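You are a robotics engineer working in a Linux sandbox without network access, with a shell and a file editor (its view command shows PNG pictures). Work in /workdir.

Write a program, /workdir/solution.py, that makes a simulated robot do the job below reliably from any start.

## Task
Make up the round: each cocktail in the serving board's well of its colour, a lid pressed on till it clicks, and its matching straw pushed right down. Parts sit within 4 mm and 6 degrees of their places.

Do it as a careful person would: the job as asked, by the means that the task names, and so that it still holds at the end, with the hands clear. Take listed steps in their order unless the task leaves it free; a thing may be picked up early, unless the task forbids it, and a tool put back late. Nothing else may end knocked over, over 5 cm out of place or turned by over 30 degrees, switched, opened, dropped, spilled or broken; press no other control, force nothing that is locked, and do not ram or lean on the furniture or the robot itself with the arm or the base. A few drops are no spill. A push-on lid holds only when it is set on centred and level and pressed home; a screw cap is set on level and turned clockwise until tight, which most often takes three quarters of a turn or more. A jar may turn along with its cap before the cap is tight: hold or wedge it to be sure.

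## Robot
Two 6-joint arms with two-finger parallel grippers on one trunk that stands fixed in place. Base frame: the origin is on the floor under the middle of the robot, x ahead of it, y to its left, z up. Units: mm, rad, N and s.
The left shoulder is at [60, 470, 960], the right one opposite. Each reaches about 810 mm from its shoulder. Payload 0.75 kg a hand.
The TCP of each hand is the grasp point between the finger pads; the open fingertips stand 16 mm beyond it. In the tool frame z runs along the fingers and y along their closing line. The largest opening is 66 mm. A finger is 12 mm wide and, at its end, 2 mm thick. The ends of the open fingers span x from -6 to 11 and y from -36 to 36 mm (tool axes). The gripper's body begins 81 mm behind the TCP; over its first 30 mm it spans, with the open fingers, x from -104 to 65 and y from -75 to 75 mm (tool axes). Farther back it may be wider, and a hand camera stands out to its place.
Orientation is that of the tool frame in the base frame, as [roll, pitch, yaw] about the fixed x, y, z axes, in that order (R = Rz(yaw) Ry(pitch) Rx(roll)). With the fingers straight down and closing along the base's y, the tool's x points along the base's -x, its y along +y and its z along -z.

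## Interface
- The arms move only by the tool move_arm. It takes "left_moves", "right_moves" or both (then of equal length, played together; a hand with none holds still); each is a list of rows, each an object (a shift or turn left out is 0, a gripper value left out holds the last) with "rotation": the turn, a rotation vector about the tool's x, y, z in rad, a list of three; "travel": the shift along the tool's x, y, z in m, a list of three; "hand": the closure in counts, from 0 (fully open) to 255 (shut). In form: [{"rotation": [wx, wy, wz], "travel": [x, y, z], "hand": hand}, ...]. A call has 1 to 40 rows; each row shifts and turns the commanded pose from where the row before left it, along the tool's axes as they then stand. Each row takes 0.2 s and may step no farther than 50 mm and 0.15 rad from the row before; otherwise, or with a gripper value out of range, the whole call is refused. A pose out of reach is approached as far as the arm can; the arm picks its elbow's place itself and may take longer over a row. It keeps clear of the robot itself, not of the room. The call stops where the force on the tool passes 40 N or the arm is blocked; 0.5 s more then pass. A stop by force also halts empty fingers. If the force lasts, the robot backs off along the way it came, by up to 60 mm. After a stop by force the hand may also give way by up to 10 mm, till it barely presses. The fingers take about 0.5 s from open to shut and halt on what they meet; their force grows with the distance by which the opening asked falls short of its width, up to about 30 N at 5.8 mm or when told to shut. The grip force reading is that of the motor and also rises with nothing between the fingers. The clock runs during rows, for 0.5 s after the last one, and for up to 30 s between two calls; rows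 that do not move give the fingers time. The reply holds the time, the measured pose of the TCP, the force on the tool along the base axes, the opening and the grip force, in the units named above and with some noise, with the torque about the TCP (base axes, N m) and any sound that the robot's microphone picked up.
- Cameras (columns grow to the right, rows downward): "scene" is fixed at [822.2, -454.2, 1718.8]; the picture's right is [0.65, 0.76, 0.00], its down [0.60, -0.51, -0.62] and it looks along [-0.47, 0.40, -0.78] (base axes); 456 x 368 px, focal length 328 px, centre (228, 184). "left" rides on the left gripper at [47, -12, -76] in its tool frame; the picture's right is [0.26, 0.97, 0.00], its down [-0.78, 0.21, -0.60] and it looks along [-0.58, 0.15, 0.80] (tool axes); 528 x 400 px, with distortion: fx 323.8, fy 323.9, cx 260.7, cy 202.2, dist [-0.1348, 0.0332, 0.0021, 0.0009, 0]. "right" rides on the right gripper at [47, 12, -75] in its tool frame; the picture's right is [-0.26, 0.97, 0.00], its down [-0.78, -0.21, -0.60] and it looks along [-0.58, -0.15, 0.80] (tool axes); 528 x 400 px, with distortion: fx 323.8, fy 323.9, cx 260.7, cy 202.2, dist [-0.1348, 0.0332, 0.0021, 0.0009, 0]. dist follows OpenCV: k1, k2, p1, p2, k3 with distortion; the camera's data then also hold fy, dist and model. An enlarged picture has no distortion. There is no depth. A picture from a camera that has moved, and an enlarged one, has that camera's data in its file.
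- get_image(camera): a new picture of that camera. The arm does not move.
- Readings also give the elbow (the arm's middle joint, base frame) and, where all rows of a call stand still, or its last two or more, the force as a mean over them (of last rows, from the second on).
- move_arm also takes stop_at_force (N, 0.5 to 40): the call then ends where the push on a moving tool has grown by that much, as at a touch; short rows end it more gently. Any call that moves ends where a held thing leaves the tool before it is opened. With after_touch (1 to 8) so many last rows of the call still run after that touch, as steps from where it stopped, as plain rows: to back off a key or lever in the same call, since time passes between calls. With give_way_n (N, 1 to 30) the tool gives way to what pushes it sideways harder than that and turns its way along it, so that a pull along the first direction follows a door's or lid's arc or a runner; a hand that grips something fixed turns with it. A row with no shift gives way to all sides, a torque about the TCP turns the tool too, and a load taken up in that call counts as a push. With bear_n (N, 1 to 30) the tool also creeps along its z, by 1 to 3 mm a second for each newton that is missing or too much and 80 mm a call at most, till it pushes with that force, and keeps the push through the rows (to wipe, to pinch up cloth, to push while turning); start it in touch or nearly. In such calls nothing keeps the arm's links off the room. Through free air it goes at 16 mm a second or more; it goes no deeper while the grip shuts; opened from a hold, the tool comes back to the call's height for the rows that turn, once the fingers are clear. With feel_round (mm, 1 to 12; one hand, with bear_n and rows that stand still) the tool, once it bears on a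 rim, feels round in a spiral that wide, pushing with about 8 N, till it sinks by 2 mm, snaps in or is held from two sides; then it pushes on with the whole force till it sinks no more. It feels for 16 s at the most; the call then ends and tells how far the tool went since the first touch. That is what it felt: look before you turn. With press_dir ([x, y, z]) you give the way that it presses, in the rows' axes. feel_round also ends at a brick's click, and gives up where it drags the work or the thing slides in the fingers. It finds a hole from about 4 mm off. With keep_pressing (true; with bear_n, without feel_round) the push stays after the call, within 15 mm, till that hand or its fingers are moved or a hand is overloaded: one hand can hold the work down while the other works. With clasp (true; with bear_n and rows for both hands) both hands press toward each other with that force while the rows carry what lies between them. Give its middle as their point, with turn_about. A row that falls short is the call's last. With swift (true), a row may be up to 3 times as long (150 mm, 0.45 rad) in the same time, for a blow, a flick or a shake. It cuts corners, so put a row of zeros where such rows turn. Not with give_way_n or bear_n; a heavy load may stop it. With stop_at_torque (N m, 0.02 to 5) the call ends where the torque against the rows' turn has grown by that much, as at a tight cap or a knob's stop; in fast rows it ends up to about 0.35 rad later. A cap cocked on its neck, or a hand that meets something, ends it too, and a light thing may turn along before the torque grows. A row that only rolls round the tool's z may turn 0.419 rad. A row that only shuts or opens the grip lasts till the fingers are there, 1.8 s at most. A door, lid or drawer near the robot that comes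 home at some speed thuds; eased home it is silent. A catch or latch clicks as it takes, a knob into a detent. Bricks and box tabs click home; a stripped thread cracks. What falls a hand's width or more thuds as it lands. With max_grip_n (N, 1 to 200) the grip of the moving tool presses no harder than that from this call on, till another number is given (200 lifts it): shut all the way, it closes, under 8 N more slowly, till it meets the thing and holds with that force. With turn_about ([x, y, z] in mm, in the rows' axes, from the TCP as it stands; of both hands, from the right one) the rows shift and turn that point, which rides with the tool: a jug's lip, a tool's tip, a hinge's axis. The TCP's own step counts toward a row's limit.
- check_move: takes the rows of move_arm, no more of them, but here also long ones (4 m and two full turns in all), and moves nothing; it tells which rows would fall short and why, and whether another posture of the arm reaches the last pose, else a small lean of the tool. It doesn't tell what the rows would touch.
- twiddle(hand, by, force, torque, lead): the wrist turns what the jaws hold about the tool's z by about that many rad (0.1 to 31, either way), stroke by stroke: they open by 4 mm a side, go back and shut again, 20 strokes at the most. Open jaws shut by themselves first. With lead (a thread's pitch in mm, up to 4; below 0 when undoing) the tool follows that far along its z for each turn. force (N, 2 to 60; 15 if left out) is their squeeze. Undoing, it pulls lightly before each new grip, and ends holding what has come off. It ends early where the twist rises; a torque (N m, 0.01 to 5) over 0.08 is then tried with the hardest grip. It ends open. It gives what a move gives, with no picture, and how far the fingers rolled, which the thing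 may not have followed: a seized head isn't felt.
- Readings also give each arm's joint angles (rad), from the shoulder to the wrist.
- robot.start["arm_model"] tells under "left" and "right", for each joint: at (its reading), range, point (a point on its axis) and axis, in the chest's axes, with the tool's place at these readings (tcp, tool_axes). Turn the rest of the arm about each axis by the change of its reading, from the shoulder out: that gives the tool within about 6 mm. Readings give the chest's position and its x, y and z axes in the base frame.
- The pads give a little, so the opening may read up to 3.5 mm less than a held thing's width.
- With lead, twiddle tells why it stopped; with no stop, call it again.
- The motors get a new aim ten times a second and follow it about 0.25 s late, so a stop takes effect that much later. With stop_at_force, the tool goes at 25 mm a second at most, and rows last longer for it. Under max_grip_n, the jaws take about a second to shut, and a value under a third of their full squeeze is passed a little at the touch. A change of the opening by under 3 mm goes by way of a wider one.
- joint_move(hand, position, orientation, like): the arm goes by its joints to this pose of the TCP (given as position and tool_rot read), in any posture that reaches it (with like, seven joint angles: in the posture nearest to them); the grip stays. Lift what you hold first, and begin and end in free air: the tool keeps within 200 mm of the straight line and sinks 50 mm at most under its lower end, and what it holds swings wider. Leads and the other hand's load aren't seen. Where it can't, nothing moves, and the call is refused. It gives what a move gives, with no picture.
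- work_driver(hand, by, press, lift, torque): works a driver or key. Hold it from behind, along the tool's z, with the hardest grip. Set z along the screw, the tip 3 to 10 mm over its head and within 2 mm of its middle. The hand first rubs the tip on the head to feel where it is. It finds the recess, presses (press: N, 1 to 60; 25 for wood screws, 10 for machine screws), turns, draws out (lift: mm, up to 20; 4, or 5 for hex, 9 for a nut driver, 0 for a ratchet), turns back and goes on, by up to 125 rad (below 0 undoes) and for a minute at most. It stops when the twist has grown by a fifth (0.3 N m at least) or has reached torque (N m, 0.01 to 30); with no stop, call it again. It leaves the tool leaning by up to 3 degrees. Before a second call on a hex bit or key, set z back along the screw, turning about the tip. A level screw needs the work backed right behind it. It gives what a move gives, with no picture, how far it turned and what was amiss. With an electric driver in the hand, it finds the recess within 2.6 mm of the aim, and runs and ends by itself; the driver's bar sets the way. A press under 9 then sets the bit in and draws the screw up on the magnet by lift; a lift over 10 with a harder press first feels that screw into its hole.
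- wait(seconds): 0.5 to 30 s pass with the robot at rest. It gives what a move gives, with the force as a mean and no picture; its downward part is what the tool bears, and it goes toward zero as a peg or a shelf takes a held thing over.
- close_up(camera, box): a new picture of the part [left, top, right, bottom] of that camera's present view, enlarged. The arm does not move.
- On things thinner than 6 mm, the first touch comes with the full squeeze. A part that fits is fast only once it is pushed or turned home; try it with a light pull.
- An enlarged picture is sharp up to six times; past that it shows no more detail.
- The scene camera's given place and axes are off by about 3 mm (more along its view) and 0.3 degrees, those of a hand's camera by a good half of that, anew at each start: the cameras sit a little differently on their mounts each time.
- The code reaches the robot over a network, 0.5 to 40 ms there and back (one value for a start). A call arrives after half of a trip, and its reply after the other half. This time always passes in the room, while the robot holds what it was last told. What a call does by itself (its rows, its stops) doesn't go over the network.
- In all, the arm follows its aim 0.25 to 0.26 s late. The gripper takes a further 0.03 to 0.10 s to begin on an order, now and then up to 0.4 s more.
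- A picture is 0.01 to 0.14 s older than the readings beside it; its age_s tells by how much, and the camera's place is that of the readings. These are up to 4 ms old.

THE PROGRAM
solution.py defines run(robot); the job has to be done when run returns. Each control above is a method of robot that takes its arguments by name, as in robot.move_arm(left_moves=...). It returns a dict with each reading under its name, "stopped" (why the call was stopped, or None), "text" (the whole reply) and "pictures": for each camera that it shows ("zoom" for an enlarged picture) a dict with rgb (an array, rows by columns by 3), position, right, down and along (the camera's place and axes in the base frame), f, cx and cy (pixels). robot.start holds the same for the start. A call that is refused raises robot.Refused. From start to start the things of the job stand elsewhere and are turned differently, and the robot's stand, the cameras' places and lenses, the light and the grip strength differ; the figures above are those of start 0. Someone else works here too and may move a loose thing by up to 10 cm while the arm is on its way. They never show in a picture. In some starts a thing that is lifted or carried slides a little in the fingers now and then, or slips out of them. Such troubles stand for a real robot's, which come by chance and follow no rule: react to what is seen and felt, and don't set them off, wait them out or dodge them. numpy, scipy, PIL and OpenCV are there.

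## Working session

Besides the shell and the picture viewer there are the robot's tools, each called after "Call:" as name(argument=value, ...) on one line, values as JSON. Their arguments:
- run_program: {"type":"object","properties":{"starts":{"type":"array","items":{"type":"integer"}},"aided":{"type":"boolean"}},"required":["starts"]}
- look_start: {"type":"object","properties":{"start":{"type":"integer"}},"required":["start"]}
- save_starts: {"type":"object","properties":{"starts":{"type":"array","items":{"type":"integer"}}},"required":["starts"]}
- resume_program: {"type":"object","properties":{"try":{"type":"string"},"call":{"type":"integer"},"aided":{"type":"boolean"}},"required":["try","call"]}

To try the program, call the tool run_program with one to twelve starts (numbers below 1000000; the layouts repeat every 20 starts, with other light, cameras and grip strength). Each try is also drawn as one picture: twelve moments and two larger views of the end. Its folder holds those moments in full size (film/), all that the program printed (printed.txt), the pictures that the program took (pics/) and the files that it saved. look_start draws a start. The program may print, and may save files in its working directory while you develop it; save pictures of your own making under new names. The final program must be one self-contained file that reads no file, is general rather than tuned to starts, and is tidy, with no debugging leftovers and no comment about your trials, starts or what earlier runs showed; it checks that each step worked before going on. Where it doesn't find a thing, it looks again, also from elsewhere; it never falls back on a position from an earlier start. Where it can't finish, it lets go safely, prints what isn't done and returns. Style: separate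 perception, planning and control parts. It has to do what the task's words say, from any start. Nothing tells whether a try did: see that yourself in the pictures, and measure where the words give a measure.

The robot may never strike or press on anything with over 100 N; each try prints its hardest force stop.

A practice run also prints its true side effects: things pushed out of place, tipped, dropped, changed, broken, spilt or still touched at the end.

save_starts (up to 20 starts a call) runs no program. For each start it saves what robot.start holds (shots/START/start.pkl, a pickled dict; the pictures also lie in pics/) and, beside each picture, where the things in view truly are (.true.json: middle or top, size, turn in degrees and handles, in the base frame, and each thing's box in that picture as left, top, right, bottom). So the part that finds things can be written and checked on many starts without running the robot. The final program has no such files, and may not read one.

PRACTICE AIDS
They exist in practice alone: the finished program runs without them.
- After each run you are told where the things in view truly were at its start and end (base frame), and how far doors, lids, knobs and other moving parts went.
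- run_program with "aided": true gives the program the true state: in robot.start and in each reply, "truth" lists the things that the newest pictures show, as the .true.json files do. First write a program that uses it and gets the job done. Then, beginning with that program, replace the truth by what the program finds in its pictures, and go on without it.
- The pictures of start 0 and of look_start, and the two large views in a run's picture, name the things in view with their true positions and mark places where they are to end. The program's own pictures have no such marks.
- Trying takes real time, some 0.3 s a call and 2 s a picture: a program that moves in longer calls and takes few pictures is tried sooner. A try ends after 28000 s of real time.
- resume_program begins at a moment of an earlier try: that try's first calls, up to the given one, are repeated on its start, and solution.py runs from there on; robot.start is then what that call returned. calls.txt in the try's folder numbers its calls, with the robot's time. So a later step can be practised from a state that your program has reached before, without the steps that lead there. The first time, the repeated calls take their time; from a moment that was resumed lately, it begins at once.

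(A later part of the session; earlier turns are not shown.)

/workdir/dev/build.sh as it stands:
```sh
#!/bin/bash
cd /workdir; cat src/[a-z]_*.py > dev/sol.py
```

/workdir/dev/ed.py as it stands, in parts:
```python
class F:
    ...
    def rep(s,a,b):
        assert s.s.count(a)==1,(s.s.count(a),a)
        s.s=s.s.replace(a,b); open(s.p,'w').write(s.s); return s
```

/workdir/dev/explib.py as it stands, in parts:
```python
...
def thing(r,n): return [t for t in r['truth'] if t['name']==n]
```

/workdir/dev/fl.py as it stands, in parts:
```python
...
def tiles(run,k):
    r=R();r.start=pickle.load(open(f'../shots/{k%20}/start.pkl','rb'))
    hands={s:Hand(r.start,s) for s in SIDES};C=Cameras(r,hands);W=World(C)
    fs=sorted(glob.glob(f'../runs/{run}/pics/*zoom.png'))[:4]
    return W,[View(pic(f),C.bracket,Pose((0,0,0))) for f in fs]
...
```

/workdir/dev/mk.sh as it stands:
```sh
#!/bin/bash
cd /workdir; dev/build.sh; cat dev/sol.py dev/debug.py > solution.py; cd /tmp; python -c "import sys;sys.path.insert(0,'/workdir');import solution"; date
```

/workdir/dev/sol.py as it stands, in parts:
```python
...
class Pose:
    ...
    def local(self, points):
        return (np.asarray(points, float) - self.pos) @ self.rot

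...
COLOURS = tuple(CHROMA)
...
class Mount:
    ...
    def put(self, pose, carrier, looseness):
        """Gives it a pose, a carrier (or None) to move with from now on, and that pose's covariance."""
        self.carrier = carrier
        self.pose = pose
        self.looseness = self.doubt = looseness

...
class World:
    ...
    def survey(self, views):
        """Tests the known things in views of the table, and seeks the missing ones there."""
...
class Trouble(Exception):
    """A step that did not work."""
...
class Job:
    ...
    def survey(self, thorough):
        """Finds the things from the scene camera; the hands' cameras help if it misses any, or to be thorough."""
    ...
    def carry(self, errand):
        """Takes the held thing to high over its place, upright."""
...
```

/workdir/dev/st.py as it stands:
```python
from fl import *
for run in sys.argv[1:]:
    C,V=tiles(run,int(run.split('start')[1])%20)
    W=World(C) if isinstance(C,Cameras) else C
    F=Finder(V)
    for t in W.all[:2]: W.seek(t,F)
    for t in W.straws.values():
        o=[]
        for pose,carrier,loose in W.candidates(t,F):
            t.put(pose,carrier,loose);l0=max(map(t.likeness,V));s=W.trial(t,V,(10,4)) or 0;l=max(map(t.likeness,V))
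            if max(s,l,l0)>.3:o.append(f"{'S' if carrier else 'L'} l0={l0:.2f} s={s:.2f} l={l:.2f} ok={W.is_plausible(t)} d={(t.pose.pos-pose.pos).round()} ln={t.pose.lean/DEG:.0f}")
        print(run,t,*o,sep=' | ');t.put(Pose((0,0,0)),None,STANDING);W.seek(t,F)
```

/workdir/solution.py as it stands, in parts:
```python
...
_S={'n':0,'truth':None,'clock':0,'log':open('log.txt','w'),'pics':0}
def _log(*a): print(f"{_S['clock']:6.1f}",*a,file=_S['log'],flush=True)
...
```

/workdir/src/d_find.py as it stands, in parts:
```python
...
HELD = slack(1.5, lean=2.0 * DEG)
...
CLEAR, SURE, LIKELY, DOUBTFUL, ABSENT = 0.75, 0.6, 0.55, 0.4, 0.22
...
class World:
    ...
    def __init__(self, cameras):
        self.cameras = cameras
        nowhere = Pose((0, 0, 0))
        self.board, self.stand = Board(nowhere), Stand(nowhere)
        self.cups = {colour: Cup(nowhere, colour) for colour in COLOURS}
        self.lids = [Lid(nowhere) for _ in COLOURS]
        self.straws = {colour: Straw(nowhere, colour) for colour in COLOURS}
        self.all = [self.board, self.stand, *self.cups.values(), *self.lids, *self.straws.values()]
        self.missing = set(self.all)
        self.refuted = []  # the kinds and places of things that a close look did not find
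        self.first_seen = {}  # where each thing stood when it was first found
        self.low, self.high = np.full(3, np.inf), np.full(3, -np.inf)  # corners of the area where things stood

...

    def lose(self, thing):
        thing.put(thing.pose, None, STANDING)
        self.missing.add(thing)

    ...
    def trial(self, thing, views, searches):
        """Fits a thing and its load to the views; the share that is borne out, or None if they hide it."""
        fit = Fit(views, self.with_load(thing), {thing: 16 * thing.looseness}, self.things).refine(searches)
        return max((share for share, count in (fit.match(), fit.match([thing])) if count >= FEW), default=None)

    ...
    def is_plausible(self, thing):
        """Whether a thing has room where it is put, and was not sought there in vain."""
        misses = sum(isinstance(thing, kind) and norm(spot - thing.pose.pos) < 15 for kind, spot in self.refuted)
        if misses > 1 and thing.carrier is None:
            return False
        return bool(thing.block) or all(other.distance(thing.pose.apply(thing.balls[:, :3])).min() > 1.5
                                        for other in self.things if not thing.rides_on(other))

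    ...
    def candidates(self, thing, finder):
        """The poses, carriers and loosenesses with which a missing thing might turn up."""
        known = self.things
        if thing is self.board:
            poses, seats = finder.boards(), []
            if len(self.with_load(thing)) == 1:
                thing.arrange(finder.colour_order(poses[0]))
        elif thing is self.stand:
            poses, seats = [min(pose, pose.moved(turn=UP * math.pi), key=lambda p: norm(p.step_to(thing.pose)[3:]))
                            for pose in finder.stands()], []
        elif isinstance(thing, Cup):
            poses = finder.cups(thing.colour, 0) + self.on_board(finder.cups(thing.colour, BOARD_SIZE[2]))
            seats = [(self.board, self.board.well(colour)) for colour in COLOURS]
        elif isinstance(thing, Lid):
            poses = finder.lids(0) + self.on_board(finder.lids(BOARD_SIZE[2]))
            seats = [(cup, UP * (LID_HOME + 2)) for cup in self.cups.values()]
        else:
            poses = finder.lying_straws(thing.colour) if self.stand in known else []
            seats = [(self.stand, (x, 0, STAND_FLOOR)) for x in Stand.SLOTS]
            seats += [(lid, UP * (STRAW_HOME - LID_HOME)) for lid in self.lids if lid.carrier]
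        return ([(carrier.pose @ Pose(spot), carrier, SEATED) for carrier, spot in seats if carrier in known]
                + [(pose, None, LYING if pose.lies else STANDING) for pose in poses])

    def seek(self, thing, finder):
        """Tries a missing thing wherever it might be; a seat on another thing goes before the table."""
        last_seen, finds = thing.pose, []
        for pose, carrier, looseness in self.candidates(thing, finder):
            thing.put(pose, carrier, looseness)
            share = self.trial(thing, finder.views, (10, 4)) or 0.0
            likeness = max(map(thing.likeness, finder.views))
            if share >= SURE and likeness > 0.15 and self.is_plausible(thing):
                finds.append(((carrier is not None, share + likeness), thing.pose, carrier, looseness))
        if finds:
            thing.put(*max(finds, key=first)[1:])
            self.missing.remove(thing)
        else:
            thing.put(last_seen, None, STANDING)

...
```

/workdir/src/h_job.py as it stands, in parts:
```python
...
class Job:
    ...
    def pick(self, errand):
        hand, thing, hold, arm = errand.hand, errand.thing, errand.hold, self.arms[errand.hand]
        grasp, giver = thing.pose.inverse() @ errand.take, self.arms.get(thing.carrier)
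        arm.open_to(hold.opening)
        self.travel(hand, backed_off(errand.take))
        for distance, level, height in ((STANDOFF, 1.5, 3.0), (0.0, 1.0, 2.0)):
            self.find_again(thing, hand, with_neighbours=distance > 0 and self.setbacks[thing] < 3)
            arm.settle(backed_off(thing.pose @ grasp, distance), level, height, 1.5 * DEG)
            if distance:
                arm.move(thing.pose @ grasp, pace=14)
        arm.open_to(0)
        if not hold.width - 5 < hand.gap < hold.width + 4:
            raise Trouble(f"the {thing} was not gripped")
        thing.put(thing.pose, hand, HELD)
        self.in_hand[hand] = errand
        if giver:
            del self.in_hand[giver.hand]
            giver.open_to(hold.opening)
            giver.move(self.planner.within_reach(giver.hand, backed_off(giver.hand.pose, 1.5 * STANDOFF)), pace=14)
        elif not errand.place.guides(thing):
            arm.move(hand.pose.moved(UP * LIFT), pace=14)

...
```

```bash
cd /workdir/dev; python - <<'EOF'
from ed import F
f=F('src/d_find.py')
f.rep('''        self.refuted = []  # the kinds and places of things that a close look did not find
''','''        self.handled = set()
        self.refuted = []  # the kinds and places of things that a close look did not find
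''')
f.rep('''    def lose(self, thing):
''','''    def take_up(self, thing, hand):
        thing.put(thing.pose, hand, HELD)
        self.handled.add(thing)

    def lose(self, thing):
''')
f.rep('''if self.stand in known else []
''','''if thing in self.handled else []
''')
f.rep('''            if share >= SURE and likeness > 0.15 and self.is_plausible(thing):
''','''            told_by_colour = isinstance(thing, Straw) and carrier is not None and likeness > 0.8
            if share >= (DOUBTFUL if told_by_colour else SURE) and likeness > 0.15 and self.is_plausible(thing):
''')
f=F('src/h_job.py')
f.rep('''        thing.put(thing.pose, hand, HELD)
''','''        self.world.take_up(thing, hand)
''')
EOF
cat ed.py; cd /workdir; dev/mk.sh; cd dev; timeout 500 python st.py $(ls ../runs | grep -E '^02[34]_start') 2>&1 | cut -c1-260
```

```text
class F:
    def __init__(s,n): s.p='/workdir/'+n; s.s=open(s.p).read()
    def rep(s,a,b):
        assert s.s.count(a)==1,(s.s.count(a),a)
        s.s=s.s.replace(a,b); open(s.p,'w').write(s.s); return s
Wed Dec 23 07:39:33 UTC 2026
023_start33 | purple straw | S l0=0.00 s=0.44 l=0.00 ok=True d=[-7. -4. -0.] ln=0 | S l0=1.00 s=1.00 l=1.00 ok=True d=[-1.  0. -1.] ln=0 | S l0=0.00 s=0.33 l=0.00 ok=True d=[-6. -3. -0.] ln=0 | S l0=0.00 s=0.95 l=0.00 ok=True d=[ 0.  0. -1.] ln=1
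023_start33 | red straw | S l0=0.00 s=0.87 l=0.00 ok=True d=[-1.  0. -0.] ln=0 | S l0=0.00 s=0.44 l=0.00 ok=True d=[-7. -3.  0.] ln=0 | S l0=1.00 s=1.00 l=1.00 ok=True d=[-0.  0. -1.] ln=1
023_start33 | yellow straw | S l0=1.00 s=0.97 l=1.00 ok=True d=[-1. -0. -0.] ln=0 | S l0=0.00 s=0.41 l=0.04 ok=True d=[-7. -3.  0.] ln=0
023_start33 | teal straw | S l0=1.00 s=1.00 l=1.00 ok=True d=[-0.  0. -1.] ln=0
023_start34 | purple straw | S l0=0.00 s=0.41 l=0.00 ok=True d=[-8. -2.  0.] ln=0 | S l0=1.00 s=0.60 l=1.00 ok=True d=[ 0. -0. -0.] ln=2 | S l0=0.00 s=0.77 l=0.00 ok=True d=[ 1.  0. -0.] ln=1
023_start34 | red straw | S l0=0.00 s=0.71 l=0.00 ok=True d=[-1.  0. -0.] ln=0 | S l0=0.00 s=0.44 l=0.00 ok=True d=[-7. -1.  0.] ln=0 | S l0=1.00 s=0.48 l=1.00 ok=True d=[-1. -1. -0.] ln=2
023_start34 | yellow straw | S l0=1.00 s=0.81 l=1.00 ok=True d=[-0.  0. -0.] ln=0 | S l0=0.00 s=0.44 l=0.00 ok=True d=[-8. -1.  0.] ln=0
023_start34 | teal straw | S l0=1.00 s=0.61 l=1.00 ok=True d=[ 0. -0. -0.] ln=2
023_start35 | purple straw | S l0=0.00 s=0.44 l=0.00 ok=True d=[2. 8. 0.] ln=0 | S l0=1.00 s=0.98 l=1.00 ok=True d=[-0. -0. -0.] ln=1 | S l0=0.00 s=0.30 l=0.00 ok=True d=[ 2.  6. -0.] ln=1 | S l0=0.00 s=0.89 l=0.00 ok=True d=[-1.  0. -0.] ln=0
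023_start35 | red straw | S l0=0.00 s=0.68 l=0.00 ok=True d=[-0.  1. -0.] ln=1 | S l0=0.00 s=0.44 l=0.00 ok=True d=[3. 7. 0.] ln=0 | S l0=1.00 s=0.94 l=1.00 ok=True d=[-0.  0. -0.] ln=0
023_start35 | yellow straw | S l0=1.00 s=0.94 l=1.00 ok=True d=[-0.  1. -0.] ln=0 | S l0=0.00 s=0.44 l=0.14 ok=True d=[-3. -7. -0.] ln=0
023_start35 | teal straw | S l0=1.00 s=0.95 l=1.00 ok=True d=[-1.  0. -0.] ln=0
023_start36 | purple straw | S l0=0.00 s=0.40 l=0.00 ok=True d=[ 5.  4. -0.] ln=1 | S l0=1.00 s=1.00 l=1.00 ok=True d=[ 0.  1. -1.] ln=0 | S l0=0.00 s=0.97 l=0.00 ok=True d=[ 1.  1. -0.] ln=0
023_start36 | red straw | S l0=0.00 s=0.86 l=0.00 ok=True d=[-1.  0. -0.] ln=1 | S l0=0.00 s=0.44 l=0.00 ok=True d=[-5. -4.  0.] ln=0 | S l0=1.00 s=0.95 l=1.00 ok=True d=[ 1.  1. -1.] ln=1
023_start36 | yellow straw | S l0=1.00 s=0.91 l=1.00 ok=True d=[-1. -0. -0.] ln=0 | S l0=0.00 s=0.44 l=0.00 ok=True d=[-5. -4.  0.] ln=0
023_start36 | teal straw | S l0=1.00 s=0.99 l=1.00 ok=True d=[ 0.  1. -1.] ln=0
023_start37 | purple straw | S l0=0.00 s=0.76 l=0.67 ok=True d=[ 4. 10.  0.] ln=3 | S l0=1.00 s=0.93 l=1.00 ok=True d=[-1.  0. -0.] ln=1 | S l0=0.00 s=0.61 l=0.73 ok=True d=[-5. -8.  0.] ln=5 | S l0=0.00 s=0.90 l=0.00 ok=True d=[-1.  0. -0.] ln=0
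023_start37 | red straw | S l0=0.00 s=0.82 l=0.00 ok=True d=[ 0.  1. -0.] ln=0 | S l0=0.00 s=0.43 l=0.55 ok=True d=[2. 8. 0.] ln=0 | S l0=1.00 s=0.70 l=1.00 ok=True d=[-1.  0. -0.] ln=0
023_start37 | yellow straw | S l0=1.00 s=0.92 l=1.00 ok=True d=[ 0.  1. -0.] ln=0 | S l0=0.00 s=0.46 l=0.07 ok=True d=[-4. -8.  0.] ln=3
023_start37 | teal straw | S l0=1.00 s=0.90 l=1.00 ok=True d=[1. 1. 0.] ln=0
023_start38 | purple straw | S l0=0.00 s=0.40 l=0.00 ok=True d=[-0. -7. -0.] ln=1 | S l0=1.00 s=1.00 l=1.00 ok=True d=[-0. -0. -0.] ln=1 | S l0=0.00 s=0.95 l=0.00 ok=True d=[-0. -0. -0.] ln=1
023_start38 | red straw | S l0=0.00 s=0.68 l=0.00 ok=True d=[0. 0. 0.] ln=1 | S l0=0.00 s=0.46 l=0.00 ok=True d=[-1. -8. -0.] ln=0 | S l0=1.00 s=0.90 l=1.00 ok=True d=[-1.  0. -0.] ln=0
023_start38 | yellow straw | S l0=1.00 s=0.87 l=1.00 ok=True d=[1. 0. 0.] ln=1 | S l0=0.00 s=0.48 l=0.19 ok=True d=[-1. -8. -0.] ln=1
023_start38 | teal straw | S l0=1.00 s=0.92 l=1.00 ok=True d=[-1. -0. -0.] ln=0
023_start39 | purple straw | S l0=0.00 s=0.44 l=0.00 ok=True d=[-2.  8. -0.] ln=0 | S l0=1.00 s=1.00 l=1.00 ok=True d=[-1.  1. -0.] ln=1 | S l0=0.00 s=0.36 l=0.00 ok=True d=[ 1. -3. -0.] ln=2 | S l0=0.00 s=1.00 l=0.00 ok=True d=[-1.  0. -0.] ln=0
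023_start39 | red straw | S l0=0.00 s=0.84 l=0.00 ok=True d=[-0.  1. -0.] ln=1 | S l0=0.00 s=0.56 l=0.00 ok=True d=[-2.  8. -0.] ln=0 | S l0=1.00 s=0.93 l=1.00 ok=True d=[-1.  0. -0.] ln=1
023_start39 | yellow straw | S l0=1.00 s=0.94 l=1.00 ok=True d=[-0.  1. -0.] ln=1 | S l0=0.00 s=0.72 l=0.13 ok=True d=[-2.  8. -0.] ln=1
023_start39 | teal straw | S l0=1.00 s=1.00 l=1.00 ok=True d=[-1.  0. -0.] ln=0
023_start40 | purple straw | S l0=0.00 s=0.41 l=0.00 ok=True d=[-7. -4.  0.] ln=0 | S l0=1.00 s=0.97 l=1.00 ok=True d=[-0.  0. -1.] ln=1 | S l0=0.00 s=0.36 l=0.00 ok=True d=[ 6.  3. -0.] ln=0 | S l0=0.00 s=0.90 l=0.00 ok=True d=[-0. -0. -0.] ln=1
023_start40 | red straw | S l0=0.00 s=0.90 l=0.00 ok=True d=[-1.  0. -1.] ln=0 | S l0=0.00 s=0.42 l=0.00 ok=True d=[-7. -4.  0.] ln=0 | S l0=1.00 s=0.86 l=1.00 ok=True d=[-0.  1. -0.] ln=1
023_start40 | yellow straw | S l0=1.00 s=0.94 l=1.00 ok=True d=[-1. -0. -1.] ln=0 | S l0=0.00 s=0.42 l=0.00 ok=True d=[-7. -4. -0.] ln=0
023_start40 | teal straw | S l0=1.00 s=0.95 l=1.00 ok=True d=[-0.  1. -0.] ln=1
023_start41 | purple straw | S l0=0.00 s=0.41 l=0.00 ok=True d=[-3. -6. -0.] ln=0 | S l0=1.00 s=1.00 l=1.00 ok=True d=[ 1.  0. -0.] ln=2 | S l0=0.00 s=0.36 l=0.00 ok=True d=[3. 6. 0.] ln=1 | S l0=0.00 s=0.90 l=0.00 ok=True d=[-0.  0. -0.] ln=1
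023_start41 | red straw | S l0=0.00 s=0.86 l=0.00 ok=True d=[1. 0. 0.] ln=2 | S l0=0.00 s=0.44 l=0.00 ok=True d=[-3. -6. -0.] ln=1 | S l0=1.00 s=1.00 l=1.00 ok=True d=[-0.  0. -1.] ln=1
023_start41 | yellow straw | S l0=1.00 s=0.92 l=1.00 ok=True d=[2. 0. 0.] ln=2 | S l0=0.00 s=0.40 l=0.13 ok=True d=[-3. -6. -0.] ln=1
023_start41 | teal straw | S l0=1.00 s=1.00 l=1.00 ok=True d=[ 0.  0. -0.] ln=1
023_start42 | purple straw | S l0=0.00 s=0.40 l=0.00 ok=True d=[-5. -5. -0.] ln=0 | S l0=1.00 s=1.00 l=1.00 ok=True d=[-0.  0. -1.] ln=1 | S l0=0.00 s=0.41 l=0.00 ok=True d=[5. 5. 0.] ln=0 | S l0=0.00 s=0.95 l=0.00 ok=True d=[ 0.  0. -0.] ln=1
023_start42 | red straw | S l0=0.00 s=0.83 l=0.00 ok=True d=[-1. -0. -0.] ln=0 | S l0=0.00 s=0.47 l=0.00 ok=True d=[-5. -5. -0.] ln=0 | S l0=1.00 s=0.98 l=1.00 ok=True d=[ 0. -0. -1.] ln=1
023_start42 | yellow straw | S l0=1.00 s=0.89 l=1.00 ok=True d=[-0. -0. -0.] ln=1 | S l0=0.00 s=0.47 l=0.07 ok=True d=[-5. -5. -0.] ln=0
023_start42 | teal straw | S l0=1.00 s=1.00 l=1.00 ok=True d=[-0.  0. -0.] ln=0
023_start43 | purple straw | S l0=0.00 s=0.45 l=0.00 ok=True d=[6. 2. 0.] ln=1 | S l0=1.00 s=1.00 l=1.00 ok=True d=[-1.  0. -1.] ln=1 | S l0=0.00 s=0.35 l=0.00 ok=True d=[ 7.  2. -0.] ln=0 | S l0=0.00 s=1.00 l=0.00 ok=True d=[-0.  0. -1.] ln=0
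023_start43 | red straw | S l0=0.00 s=0.90 l=0.00 ok=True d=[-0.  0. -1.] ln=0 | S l0=0.00 s=0.44 l=0.00 ok=True d=[-7. -3.  0.] ln=0 | S l0=1.00 s=1.00 l=1.00 ok=True d=[-0.  0. -1.] ln=0
023_start43 | yellow straw | S l0=1.00 s=0.97 l=1.00 ok=True d=[-0.  0. -1.] ln=0 | S l0=0.00 s=0.44 l=0.03 ok=True d=[-7. -3. -0.] ln=0
023_start43 | teal straw | S l0=1.00 s=0.98 l=1.00 ok=True d=[-0.  0. -1.] ln=1
023_start44 | purple straw | S l0=0.00 s=0.42 l=0.00 ok=True d=[-7. -1.  0.] ln=0 | S l0=1.00 s=1.00 l=1.00 ok=True d=[-0. -0. -1.] ln=1 | S l0=0.00 s=1.00 l=0.00 ok=True d=[-0. -0. -1.] ln=1
023_start44 | red straw | S l0=0.00 s=0.91 l=0.00 ok=True d=[ 0.  0. -1.] ln=1 | S l0=0.00 s=0.44 l=0.00 ok=True d=[-7. -1.  0.] ln=0 | S l0=1.00 s=1.00 l=1.00 ok=True d=[-0. -0. -1.] ln=1
023_start44 | yellow straw | S l0=1.00 s=0.97 l=1.00 ok=True d=[ 0. -0. -1.] ln=1 | S l0=0.00 s=0.44 l=0.00 ok=True d=[-8. -1.  0.] ln=0
023_start44 | teal straw | S l0=1.00 s=0.97 l=1.00 ok=True d=[-0.  0. -1.] ln=1
024_start36 | purple straw | S l0=0.00 s=0.40 l=0.00 ok=True d=[-5. -4.  0.] ln=1 | S l0=1.00 s=1.00 l=1.00 ok=True d=[ 0.  1. -1.] ln=0 | S l0=0.00 s=0.97 l=0.00 ok=True d=[ 1.  1. -0.] ln=0
024_start36 | red straw | S l0=0.00 s=0.84 l=0.00 ok=True d=[-1.  0. -0.] ln=1 | S l0=0.00 s=0.44 l=0.00 ok=True d=[-5. -4.  0.] ln=0 | S l0=1.00 s=0.93 l=1.00 ok=True d=[ 1.  1. -1.] ln=1
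024_start36 | yellow straw | S l0=1.00 s=0.92 l=1.00 ok=True d=[-1. -0. -0.] ln=0 | S l0=0.00 s=0.44 l=0.00 ok=True d=[-5. -4.  0.] ln=0
024_start36 | teal straw | S l0=1.00 s=0.98 l=1.00 ok=True d=[ 0.  1. -1.] ln=0
024_start37 | purple straw | S l0=0.00 s=0.75 l=0.66 ok=True d=[ 4. 10.  0.] ln=3 | S l0=1.00 s=0.93 l=1.00 ok=True d=[-1.  0. -0.] ln=1 | S l0=0.00 s=0.61 l=0.73 ok=True d=[-5. -8.  0.] ln=5 | S l0=0.00 s=0.91 l=0.00 ok=True d=[-1.  0. -0.] ln=0
024_start37 | red straw | S l0=0.00 s=0.82 l=0.00 ok=True d=[ 0.  1. -0.] ln=0 | S l0=0.00 s=0.43 l=0.55 ok=True d=[2. 8. 0.] ln=0 | S l0=1.00 s=0.69 l=1.00 ok=True d=[-1.  0. -0.] ln=0
024_start37 | yellow straw | S l0=1.00 s=0.92 l=1.00 ok=True d=[ 0.  1. -0.] ln=0 | S l0=0.00 s=0.46 l=0.05 ok=True d=[-3. -8.  0.] ln=3
024_start37 | teal straw | S l0=1.00 s=0.90 l=1.00 ok=True d=[1. 1. 0.] ln=0
024_start41 | purple straw | S l0=0.00 s=0.41 l=0.00 ok=True d=[-3. -6. -0.] ln=0 | S l0=1.00 s=1.00 l=1.00 ok=True d=[ 1.  0. -0.] ln=2 | S l0=0.00 s=0.36 l=0.00 ok=True d=[3. 6. 0.] ln=1 | S l0=0.00 s=0.90 l=0.00 ok=True d=[-0.  0. -0.] ln=1
024_start41 | red straw | S l0=0.00 s=0.86 l=0.00 ok=True d=[1. 0. 0.] ln=2 | S l0=0.00 s=0.44 l=0.00 ok=True d=[-3. -6. -0.] ln=1 | S l0=1.00 s=1.00 l=1.00 ok=True d=[-0.  0. -1.] ln=1
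024_start41 | yellow straw | S l0=1.00 s=0.92 l=1.00 ok=True d=[2. 0. 0.] ln=2 | S l0=0.00 s=0.40 l=0.13 ok=True d=[-3. -6. -0.] ln=1
024_start41 | teal straw | S l0=1.00 s=1.00 l=1.00 ok=True d=[ 0.  0. -0.] ln=1
024_start45 | purple straw | S l0=0.00 s=0.40 l=0.00 ok=True d=[-6. -5. -0.] ln=1 | S l0=1.00 s=0.95 l=1.00 ok=True d=[ 0.  0. -0.] ln=1 | S l0=0.00 s=0.90 l=0.00 ok=True d=[ 1.  1. -0.] ln=0
024_start45 | red straw | S l0=0.00 s=0.75 l=0.00 ok=True d=[-1.  0. -0.] ln=0 | S l0=0.00 s=0.42 l=0.00 ok=True d=[-6. -3. -0.] ln=0 | S l0=1.00 s=0.89 l=1.00 ok=True d=[ 1.  1. -0.] ln=0
024_start45 | yellow straw | S l0=1.00 s=0.92 l=1.00 ok=True d=[-1.  0. -0.] ln=0 | S l0=0.00 s=0.42 l=0.06 ok=True d=[-6. -3. -0.] ln=0
024_start45 | teal straw | S l0=1.00 s=0.93 l=1.00 ok=True d=[ 1.  0. -1.] ln=2
024_start46 | purple straw | S l0=0.00 s=0.52 l=0.85 ok=True d=[ 7. 11.  0.] ln=1 | S l0=1.00 s=0.81 l=1.00 ok=True d=[ 0. -0. -0.] ln=1 | S l0=0.00 s=0.71 l=0.85 ok=True d=[-7. -9.  0.] ln=1 | S l0=0.00 s=0.82 l=0.00 ok=True d=[-0.  0. -0.] ln=0
024_start46 | red straw | S l0=0.00 s=0.86 l=0.00 ok=True d=[ 0. -0.  0.] ln=0 | S l0=0.00 s=0.44 l=0.01 ok=True d=[-4. -6. -0.] ln=1 | S l0=1.00 s=0.98 l=1.00 ok=True d=[ 0.  0. -1.] ln=1
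024_start46 | yellow straw | S l0=0.99 s=0.60 l=0.99 ok=True d=[ 0. -1.  0.] ln=1 | S l0=0.00 s=0.42 l=0.01 ok=True d=[-6. -7.  0.] ln=3
024_start46 | teal straw | S l0=1.00 s=0.83 l=1.00 ok=True d=[ 1.  1. -0.] ln=1
024_start47 | purple straw | S l0=0.00 s=0.39 l=0.00 ok=True d=[-6. -4. -0.] ln=1 | S l0=1.00 s=1.00 l=1.00 ok=True d=[-0.  0. -1.] ln=1 | S l0=0.00 s=1.00 l=0.00 ok=True d=[-0.  0. -1.] ln=1
024_start47 | red straw | S l0=0.00 s=0.91 l=0.00 ok=True d=[-0. -0. -1.] ln=0 | S l0=0.00 s=0.52 l=0.00 ok=True d=[-7. -4.  0.] ln=0 | S l0=1.00 s=0.99 l=1.00 ok=True d=[-0.  0. -1.] ln=1
024_start47 | yellow straw | S l0=1.00 s=0.92 l=1.00 ok=True d=[-0. -0. -1.] ln=1 | S l0=0.00 s=0.82 l=0.23 ok=True d=[-5. -6. -1.] ln=6
024_start47 | teal straw | S l0=1.00 s=0.98 l=1.00 ok=True d=[-0.  0. -1.] ln=1
024_start48 | purple straw | S l0=0.00 s=0.37 l=0.00 ok=True d=[-2. -7. -0.] ln=0 | S l0=1.00 s=1.00 l=1.00 ok=True d=[1. 0. 0.] ln=1 | S l0=0.00 s=0.32 l=0.00 ok=True d=[ 2.  6. -0.] ln=1 | S l0=0.00 s=0.84 l=0.00 ok=True d=[ 0.  0. -0.] ln=0
024_start48 | red straw | S l0=0.00 s=0.82 l=0.00 ok=True d=[1. 1. 0.] ln=0 | S l0=0.00 s=0.55 l=0.00 ok=True d=[-2. -7. -0.] ln=0 | S l0=1.00 s=0.98 l=1.00 ok=True d=[ 0.  0. -0.] ln=1
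024_start48 | yellow straw | S l0=0.99 s=0.86 l=0.99 ok=True d=[1. 0. 0.] ln=1 | S l0=0.00 s=0.68 l=0.00 ok=True d=[-3. -7. -0.] ln=1
024_start48 | teal straw | S l0=1.00 s=1.00 l=1.00 ok=True d=[ 0.  0. -0.] ln=1
024_start49 | purple straw | S l0=0.00 s=0.31 l=0.52 ok=True d=[ 1. -2. -0.] ln=6 | S l0=1.00 s=0.98 l=1.00 ok=True d=[-1.  0. -1.] ln=1 | S l0=0.00 s=0.90 l=0.00 ok=True d=[-1. -0. -0.] ln=0
024_start49 | red straw | S l0=0.00 s=0.97 l=0.00 ok=True d=[-1.  0. -1.] ln=1 | S l0=0.00 s=0.44 l=0.00 ok=True d=[ 4. -6. -0.] ln=0 | S l0=1.00 s=0.99 l=1.00 ok=True d=[-1.  0. -1.] ln=1
024_start49 | yellow straw | S l0=1.00 s=0.97 l=1.00 ok=True d=[-1.  0. -1.] ln=1 | S l0=0.00 s=0.46 l=0.04 ok=True d=[-5.  6.  0.] ln=1
024_start49 | teal straw | S l0=1.00 s=1.00 l=1.00 ok=True d=[-1. -0. -1.] ln=0
024_start50 | purple straw | S l0=0.00 s=0.41 l=0.00 ok=True d=[ 7.  3. -0.] ln=0 | S l0=1.00 s=1.00 l=1.00 ok=True d=[-0.  0. -1.] ln=1 | S l0=0.00 s=0.35 l=0.00 ok=True d=[ 7.  3. -0.] ln=0 | S l0=0.00 s=0.98 l=0.00 ok=True d=[-0.  0. -0.] ln=0
024_start50 | red straw | S l0=0.00 s=0.89 l=0.00 ok=True d=[-0.  0. -1.] ln=1 | S l0=0.00 s=0.44 l=0.00 ok=True d=[-7. -3.  0.] ln=0 | S l0=1.00 s=0.98 l=1.00 ok=True d=[-0.  0. -1.] ln=1
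024_start50 | yellow straw | S l0=1.00 s=0.93 l=1.00 ok=True d=[-0. -0. -1.] ln=2 | S l0=0.00 s=0.44 l=0.06 ok=True d=[-7. -3. -0.] ln=0
024_start50 | teal straw | S l0=1.00 s=0.98 l=1.00 ok=True d=[-0.  0. -1.] ln=1
024_start51 | purple straw | S l0=0.21 s=0.51 l=0.50 ok=True d=[-0. -3. -0.] ln=0 | S l0=0.49 s=0.70 l=0.45 ok=True d=[ 0.  0. -0.] ln=1 | S l0=0.00 s=0.51 l=0.00 ok=True d=[ 1. -3. -0.] ln=1 | S l0=0.00 s=1.00 l=0.00 ok=True d=[-0. -0. -0.] ln=1
024_start51 | red straw | S l0=0.00 s=0.78 l=0.00 ok=True d=[ 0. -0. -0.] ln=0 | S l0=0.34 s=0.48 l=0.50 ok=True d=[ 0. -4.  0.] ln=1 | S l0=1.00 s=0.94 l=1.00 ok=True d=[-0.  0. -0.] ln=1
024_start51 | yellow straw | S l0=0.45 s=0.80 l=0.45 ok=True d=[ 0.  1. -0.] ln=0 | S l0=0.00 s=0.30 l=0.05 ok=True d=[-0. -4. -0.] ln=2
024_start51 | teal straw | S l0=0.46 s=0.00 l=0.46 ok=False d=[0. 0. 0.] ln=0 | S l0=0.51 s=1.00 l=0.50 ok=True d=[ 0.  1. -0.] ln=1
024_start52 | purple straw | S l0=0.00 s=0.38 l=0.00 ok=True d=[-7. -3.  0.] ln=0 | S l0=1.00 s=0.52 l=1.00 ok=True d=[ 1. -0. -0.] ln=1 | S l0=0.00 s=0.98 l=0.00 ok=True d=[ 0.  0. -1.] ln=1
024_start52 | red straw | S l0=0.00 s=0.89 l=0.00 ok=True d=[-0.  0. -1.] ln=0 | S l0=0.00 s=0.44 l=0.00 ok=True d=[-7. -3. -0.] ln=0 | S l0=1.00 s=0.89 l=1.00 ok=True d=[ 1.  0. -1.] ln=1
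024_start52 | yellow straw | S l0=0.83 s=0.89 l=0.82 ok=True d=[-1. -0. -1.] ln=1 | S l0=0.00 s=0.44 l=0.00 ok=True d=[-7. -3. -0.] ln=0
024_start52 | teal straw | S l0=1.00 s=1.00 l=1.00 ok=True d=[-0.  0. -1.] ln=1
024_start53 | purple straw | S l0=0.00 s=0.41 l=0.00 ok=True d=[-1.  8.  0.] ln=0 | S l0=1.00 s=1.00 l=1.00 ok=True d=[ 0. -0. -0.] ln=0 | S l0=0.00 s=0.73 l=0.79 ok=True d=[-1. 13. -0.] ln=0 | S l0=0.00 s=1.00 l=0.00 ok=True d=[ 1. -0.  0.] ln=1
024_start53 | red straw | S l0=0.00 s=0.62 l=0.00 ok=True d=[ 0.  0. -0.] ln=1 | S l0=0.00 s=0.73 l=0.00 ok=True d=[-1.  8. -0.] ln=0 | S l0=1.00 s=0.92 l=1.00 ok=True d=[ 0. -0. -1.] ln=1
024_start53 | yellow straw | S l0=1.00 s=0.86 l=1.00 ok=True d=[ 0.  0. -0.] ln=0 | S l0=0.00 s=0.73 l=0.00 ok=True d=[-1.  8. -0.] ln=0
024_start53 | teal straw | S l0=1.00 s=0.96 l=1.00 ok=True d=[ 0. -0.  0.] ln=1
```

```bash
cd /workdir/dev; python - <<'EOF'
from ed import F
f=F('src/d_find.py')
i=f.s.index('    def seek(self, thing, finder):'); j=f.s.index('        if finds:')
f.rep(f.s[i:j],'''    def rating(self, thing, views):
        """Fits a missing thing where it is put; how well the views bear it out there, or 0 if they do not."""
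        unfitted = max(map(thing.likeness, views))
        share = self.trial(thing, views, (10, 4)) or 0.0
        likeness, least = max(map(thing.likeness, views)), SURE
        if isinstance(thing, Straw) and thing.carrier:  # so thin that its colour tells more than its edges
            likeness, least = unfitted, DOUBTFUL if unfitted > 0.8 else SURE
        return share + likeness if share >= least and likeness > 0.15 and self.is_plausible(thing) else 0.0

    def seek(self, thing, finder):
        """Tries a missing thing wherever it might be; a seat on another thing goes before the table."""
        last_seen, finds = thing.pose, []
        for pose, carrier, looseness in self.candidates(thing, finder):
            thing.put(pose, carrier, looseness)
            if rating := self.rating(thing, finder.views):
                finds.append(((carrier is not None, rating), thing.pose, carrier, looseness))
''')
EOF
cat sv.py | head -40; cat fl.py | head -40; cd /workdir; dev/mk.sh
```

```text
from pl import *
class R: pass
def report(W,T):
    o=[]
    for t in W.all:
        c=[u for u in T if type(u) is type(t) and u.colour==t.colour]
        if t not in W.things:o.append(f'NO {t}'+('' if c else '(unseen)'));continue
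        if c:
            d=min(norm(u.pose.pos-t.pose.pos) for u in c)
            if d>12:o.append(f'BAD {t} {d:.0f}')
    return o
if __name__=='__main__':
  for k in map(int,sys.argv[1:]):
    r=R();r.start=pickle.load(open(f'../shots/{k}/start.pkl','rb'));T=truth(k);t0=time.time()
    hands={s:Hand(r.start,s) for s in SIDES};C=Cameras(r,hands);W=World(C);v=C.whole['scene']
    W.survey([v]);print(k,report(W,T),W.board.order[0],f'{time.time()-t0:.0f}s')
from pl import *
import os
from PIL import Image
class R: pass
def pic(f):
    d=json.load(open(f[:-4]+'.json'));d['rgb']=np.array(Image.open(f).convert('RGB'));return d
def tiles(run,k):
    r=R();r.start=pickle.load(open(f'../shots/{k%20}/start.pkl','rb'))
    hands={s:Hand(r.start,s) for s in SIDES};C=Cameras(r,hands);W=World(C)
    fs=sorted(glob.glob(f'../runs/{run}/pics/*zoom.png'))[:4]
    return W,[View(pic(f),C.bracket,Pose((0,0,0))) for f in fs]
if __name__=='__main__':
  for run in sys.argv[1:]:
    k=int(run.split('start')[1]);W,V=tiles(run,k);W.survey(V);F=Finder(V)
    o=[]
    for t in [W.lids[0],*W.cups.values(),*W.straws.values()]:
        st=(t.pose,t.carrier,t.looseness);W.lose(t);sc=[]
        for c in W.candidates(t,F):
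            t.put(*c)
            if W.is_plausible(t,F):
                s=W.trial(t,V,(10,4)) or 0
                if W.is_plausible(t,F): sc.append((round(s,2),int(norm(t.pose.pos-st[0].pos))))
        t.put(*st);W.missing.discard(t);o.append(f'{t}:{sorted(sc)[::-1][:3]}')
    print(run,*o)
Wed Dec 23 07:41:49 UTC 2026
```

```bash
cd /workdir/dev; cat > sv2.py <<'EOF'
from fl import *
for run in sys.argv[1:]:
    W,V=tiles(run,int(run.split('start')[1])%20);W.survey(V)
    print(run[-2:],[str(t) for t in W.missing],[round((W.stand.pose.local(s.pose.pos)[0])/34+1.5,1) for s in W.straws.values()],end='; ')
EOF
timeout 570 python sv2.py $(ls ../runs | grep -E '^02[034]_start') 2>&1 | sed 's/np.float64//g'
```

```text
18 [] [(1.0), (3.0), (0.0), (2.0)]; 20 [] [(1.0), (3.0), (-0.0), (2.0)]; 21 [] [(1.0), (3.0), (0.0), (2.0)]; 22 [] [(1.0), (3.0), (-0.0), (2.0)]; 23 [] [(1.0), (3.0), (-0.0), (2.0)]; 25 [] [(1.0), (3.0), (0.0), (2.0)]; 26 ['lid'] [(1.0), (3.0), (0.0), (2.0)]; 28 [] [(1.0), (2.9), (0.0), (2.0)]; 29 [] [(1.0), (3.0), (-0.0), (2.0)]; 30 [] [(1.0), (3.0), (-0.0), (2.0)]; 31 ['purple straw'] [(-4.7), (3.0), (0.0), (2.0)]; 32 [] [(1.0), (3.0), (-0.0), (2.0)]; 33 [] [(1.0), (3.0), (-0.0), (2.0)]; 34 [] [(1.0), (3.0), (-0.0), (2.0)]; 35 ['lid'] [(1.0), (3.0), (0.0), (2.0)]; 36 [] [(1.0), (3.0), (-0.0), (2.0)]; 37 [] [(1.0), (3.0), (0.0), (2.0)]; 38 [] [(1.0), (3.0), (0.0), (2.0)]; 39 [] [(1.0), (3.0), (-0.0), (2.0)]; 40 [] [(1.0), (3.0), (-0.0), (2.0)]; 41 [] [(1.0), (3.0), (0.0), (2.0)]; 42 [] [(1.0), (3.0), (-0.0), (2.0)]; 43 [] [(1.0), (3.0), (-0.0), (2.0)]; 44 [] [(1.0), (3.0), (0.0), (2.0)]; 36 [] [(1.0), (3.0), (-0.0), (2.0)]; 37 [] [(1.0), (3.0), (0.0), (2.0)]; 41 [] [(1.0), (3.0), (0.0), (2.0)]; 45 [] [(1.0), (3.0), (-0.0), (2.0)]; 46 [] [(1.0), (3.0), (0.0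), (2.0)]; 47 [] [(1.0), (3.0), (-0.0), (2.0)]; 48 [] [(1.0), (3.0), (0.0), (2.0)]; 49 [] [(1.0), (3.0), (-0.0), (2.0)]; 50 [] [(1.0), (3.0), (-0.0), (2.0)]; 51 [] [(1.0), (3.0), (0.0), (2.0)]; 52 [] [(1.0), (3.0), (-0.0), (2.0)]; 53 [] [(1.0), (3.0), (-0.0), (2.0)]; 
```

```bash
cd /workdir; grep -n "def rating" -A 26 src/d_find.py; grep -n "handled\|take_up" src/*.py; python -m pyflakes dev/sol.py 2>&1 | head; awk 'length>120' dev/sol.py | wc -l
```

```text
301:    def rating(self, thing, views):
302-        """Fits a missing thing where it is put; how well the views bear it out there, or 0 if they do not."""
303-        unfitted = max(map(thing.likeness, views))
304-        share = self.trial(thing, views, (10, 4)) or 0.0
305-        likeness, least = max(map(thing.likeness, views)), SURE
306-        if isinstance(thing, Straw) and thing.carrier:  # so thin that its colour tells more than its edges
307-            likeness, least = unfitted, DOUBTFUL if unfitted > 0.8 else SURE
308-        return share + likeness if share >= least and likeness > 0.15 and self.is_plausible(thing) else 0.0
309-
310-    def seek(self, thing, finder):
311-        """Tries a missing thing wherever it might be; a seat on another thing goes before the table."""
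312-        last_seen, finds = thing.pose, []
313-        for pose, carrier, looseness in self.candidates(thing, finder):
314-            thing.put(pose, carrier, looseness)
315-            if rating := self.rating(thing, finder.views):
316-                finds.append(((carrier is not None, rating), thing.pose, carrier, looseness))
317-        if finds:
318-            thing.put(*max(finds, key=first)[1:])
319-            self.missing.remove(thing)
320-        else:
321-            thing.put(last_seen, None, STANDING)
322-
323-    def survey(self, views):
324-        """Tests the known things in views of the table, and seeks the missing ones there."""
325-        finder = Finder(views)
326-        for thing in itertools.filterfalse(self.is_held, self.all):
327-            if thing in self.things and self.is_gone(thing, views):
src/d_find.py:141:        self.handled = set()
src/d_find.py:156:    def take_up(self, thing, hand):
src/d_find.py:158:        self.handled.add(thing)
src/d_find.py:295:            poses = finder.lying_straws(thing.colour) if thing in self.handled else []
src/h_job.py:143:        self.world.take_up(thing, hand)
python3.13: No module named pyflakes
1
```

```bash
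cd /workdir; cat > dev/fault2.py <<'EOF'

# ---- forced put-backs (development only)
_F={'colours':None,'done':set()}
_w0=Job.wanted
def _wanted(j):
    if _F['colours'] is None:
        rng=np.random.default_rng(int(abs(_S['robot'].start['left_position'][0])*10))
        _F['colours']=[str(rng.permutation(COLOURS)[0])];_F['blind']=bool(rng.integers(2));_log('FAULT mode',_F)
    for step in _w0(j):
        yield [(t,p) for t,p in step if (t[0].colour if t and t[0].colour else p.carrier.colour) in _F['colours']]
Job.wanted=_wanted
_u0=Job.undone
Job.undone=lambda j:[l for l in _u0(j) if l.split()[1] in _F['colours']]
_l0=Job.line_up
def _line_up(j,e):
    k=type(e.thing)
    if k not in _F['done'] and (e.place is e.goal or _F.get('putting') and _F['blind']):
        j.carry(e)
        if e.place is e.goal:j.setbacks[e.thing]=2
        raise Trouble('FAULT forced')
    _l0(j,e)
Job.line_up=_line_up
_p0=Job.put_back
def _put_back(j,e):
    _F['putting']=1
    try:_p0(j,e)
    finally:_F['putting']=0;_F['done'].add(type(e.thing))
Job.put_back=_put_back
EOF
dev/mk.sh; cat dev/fault2.py >> solution.py; awk 'length>120 {print NR": "length}' dev/sol.py
```

```text
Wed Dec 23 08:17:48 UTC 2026
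1092: 121
```

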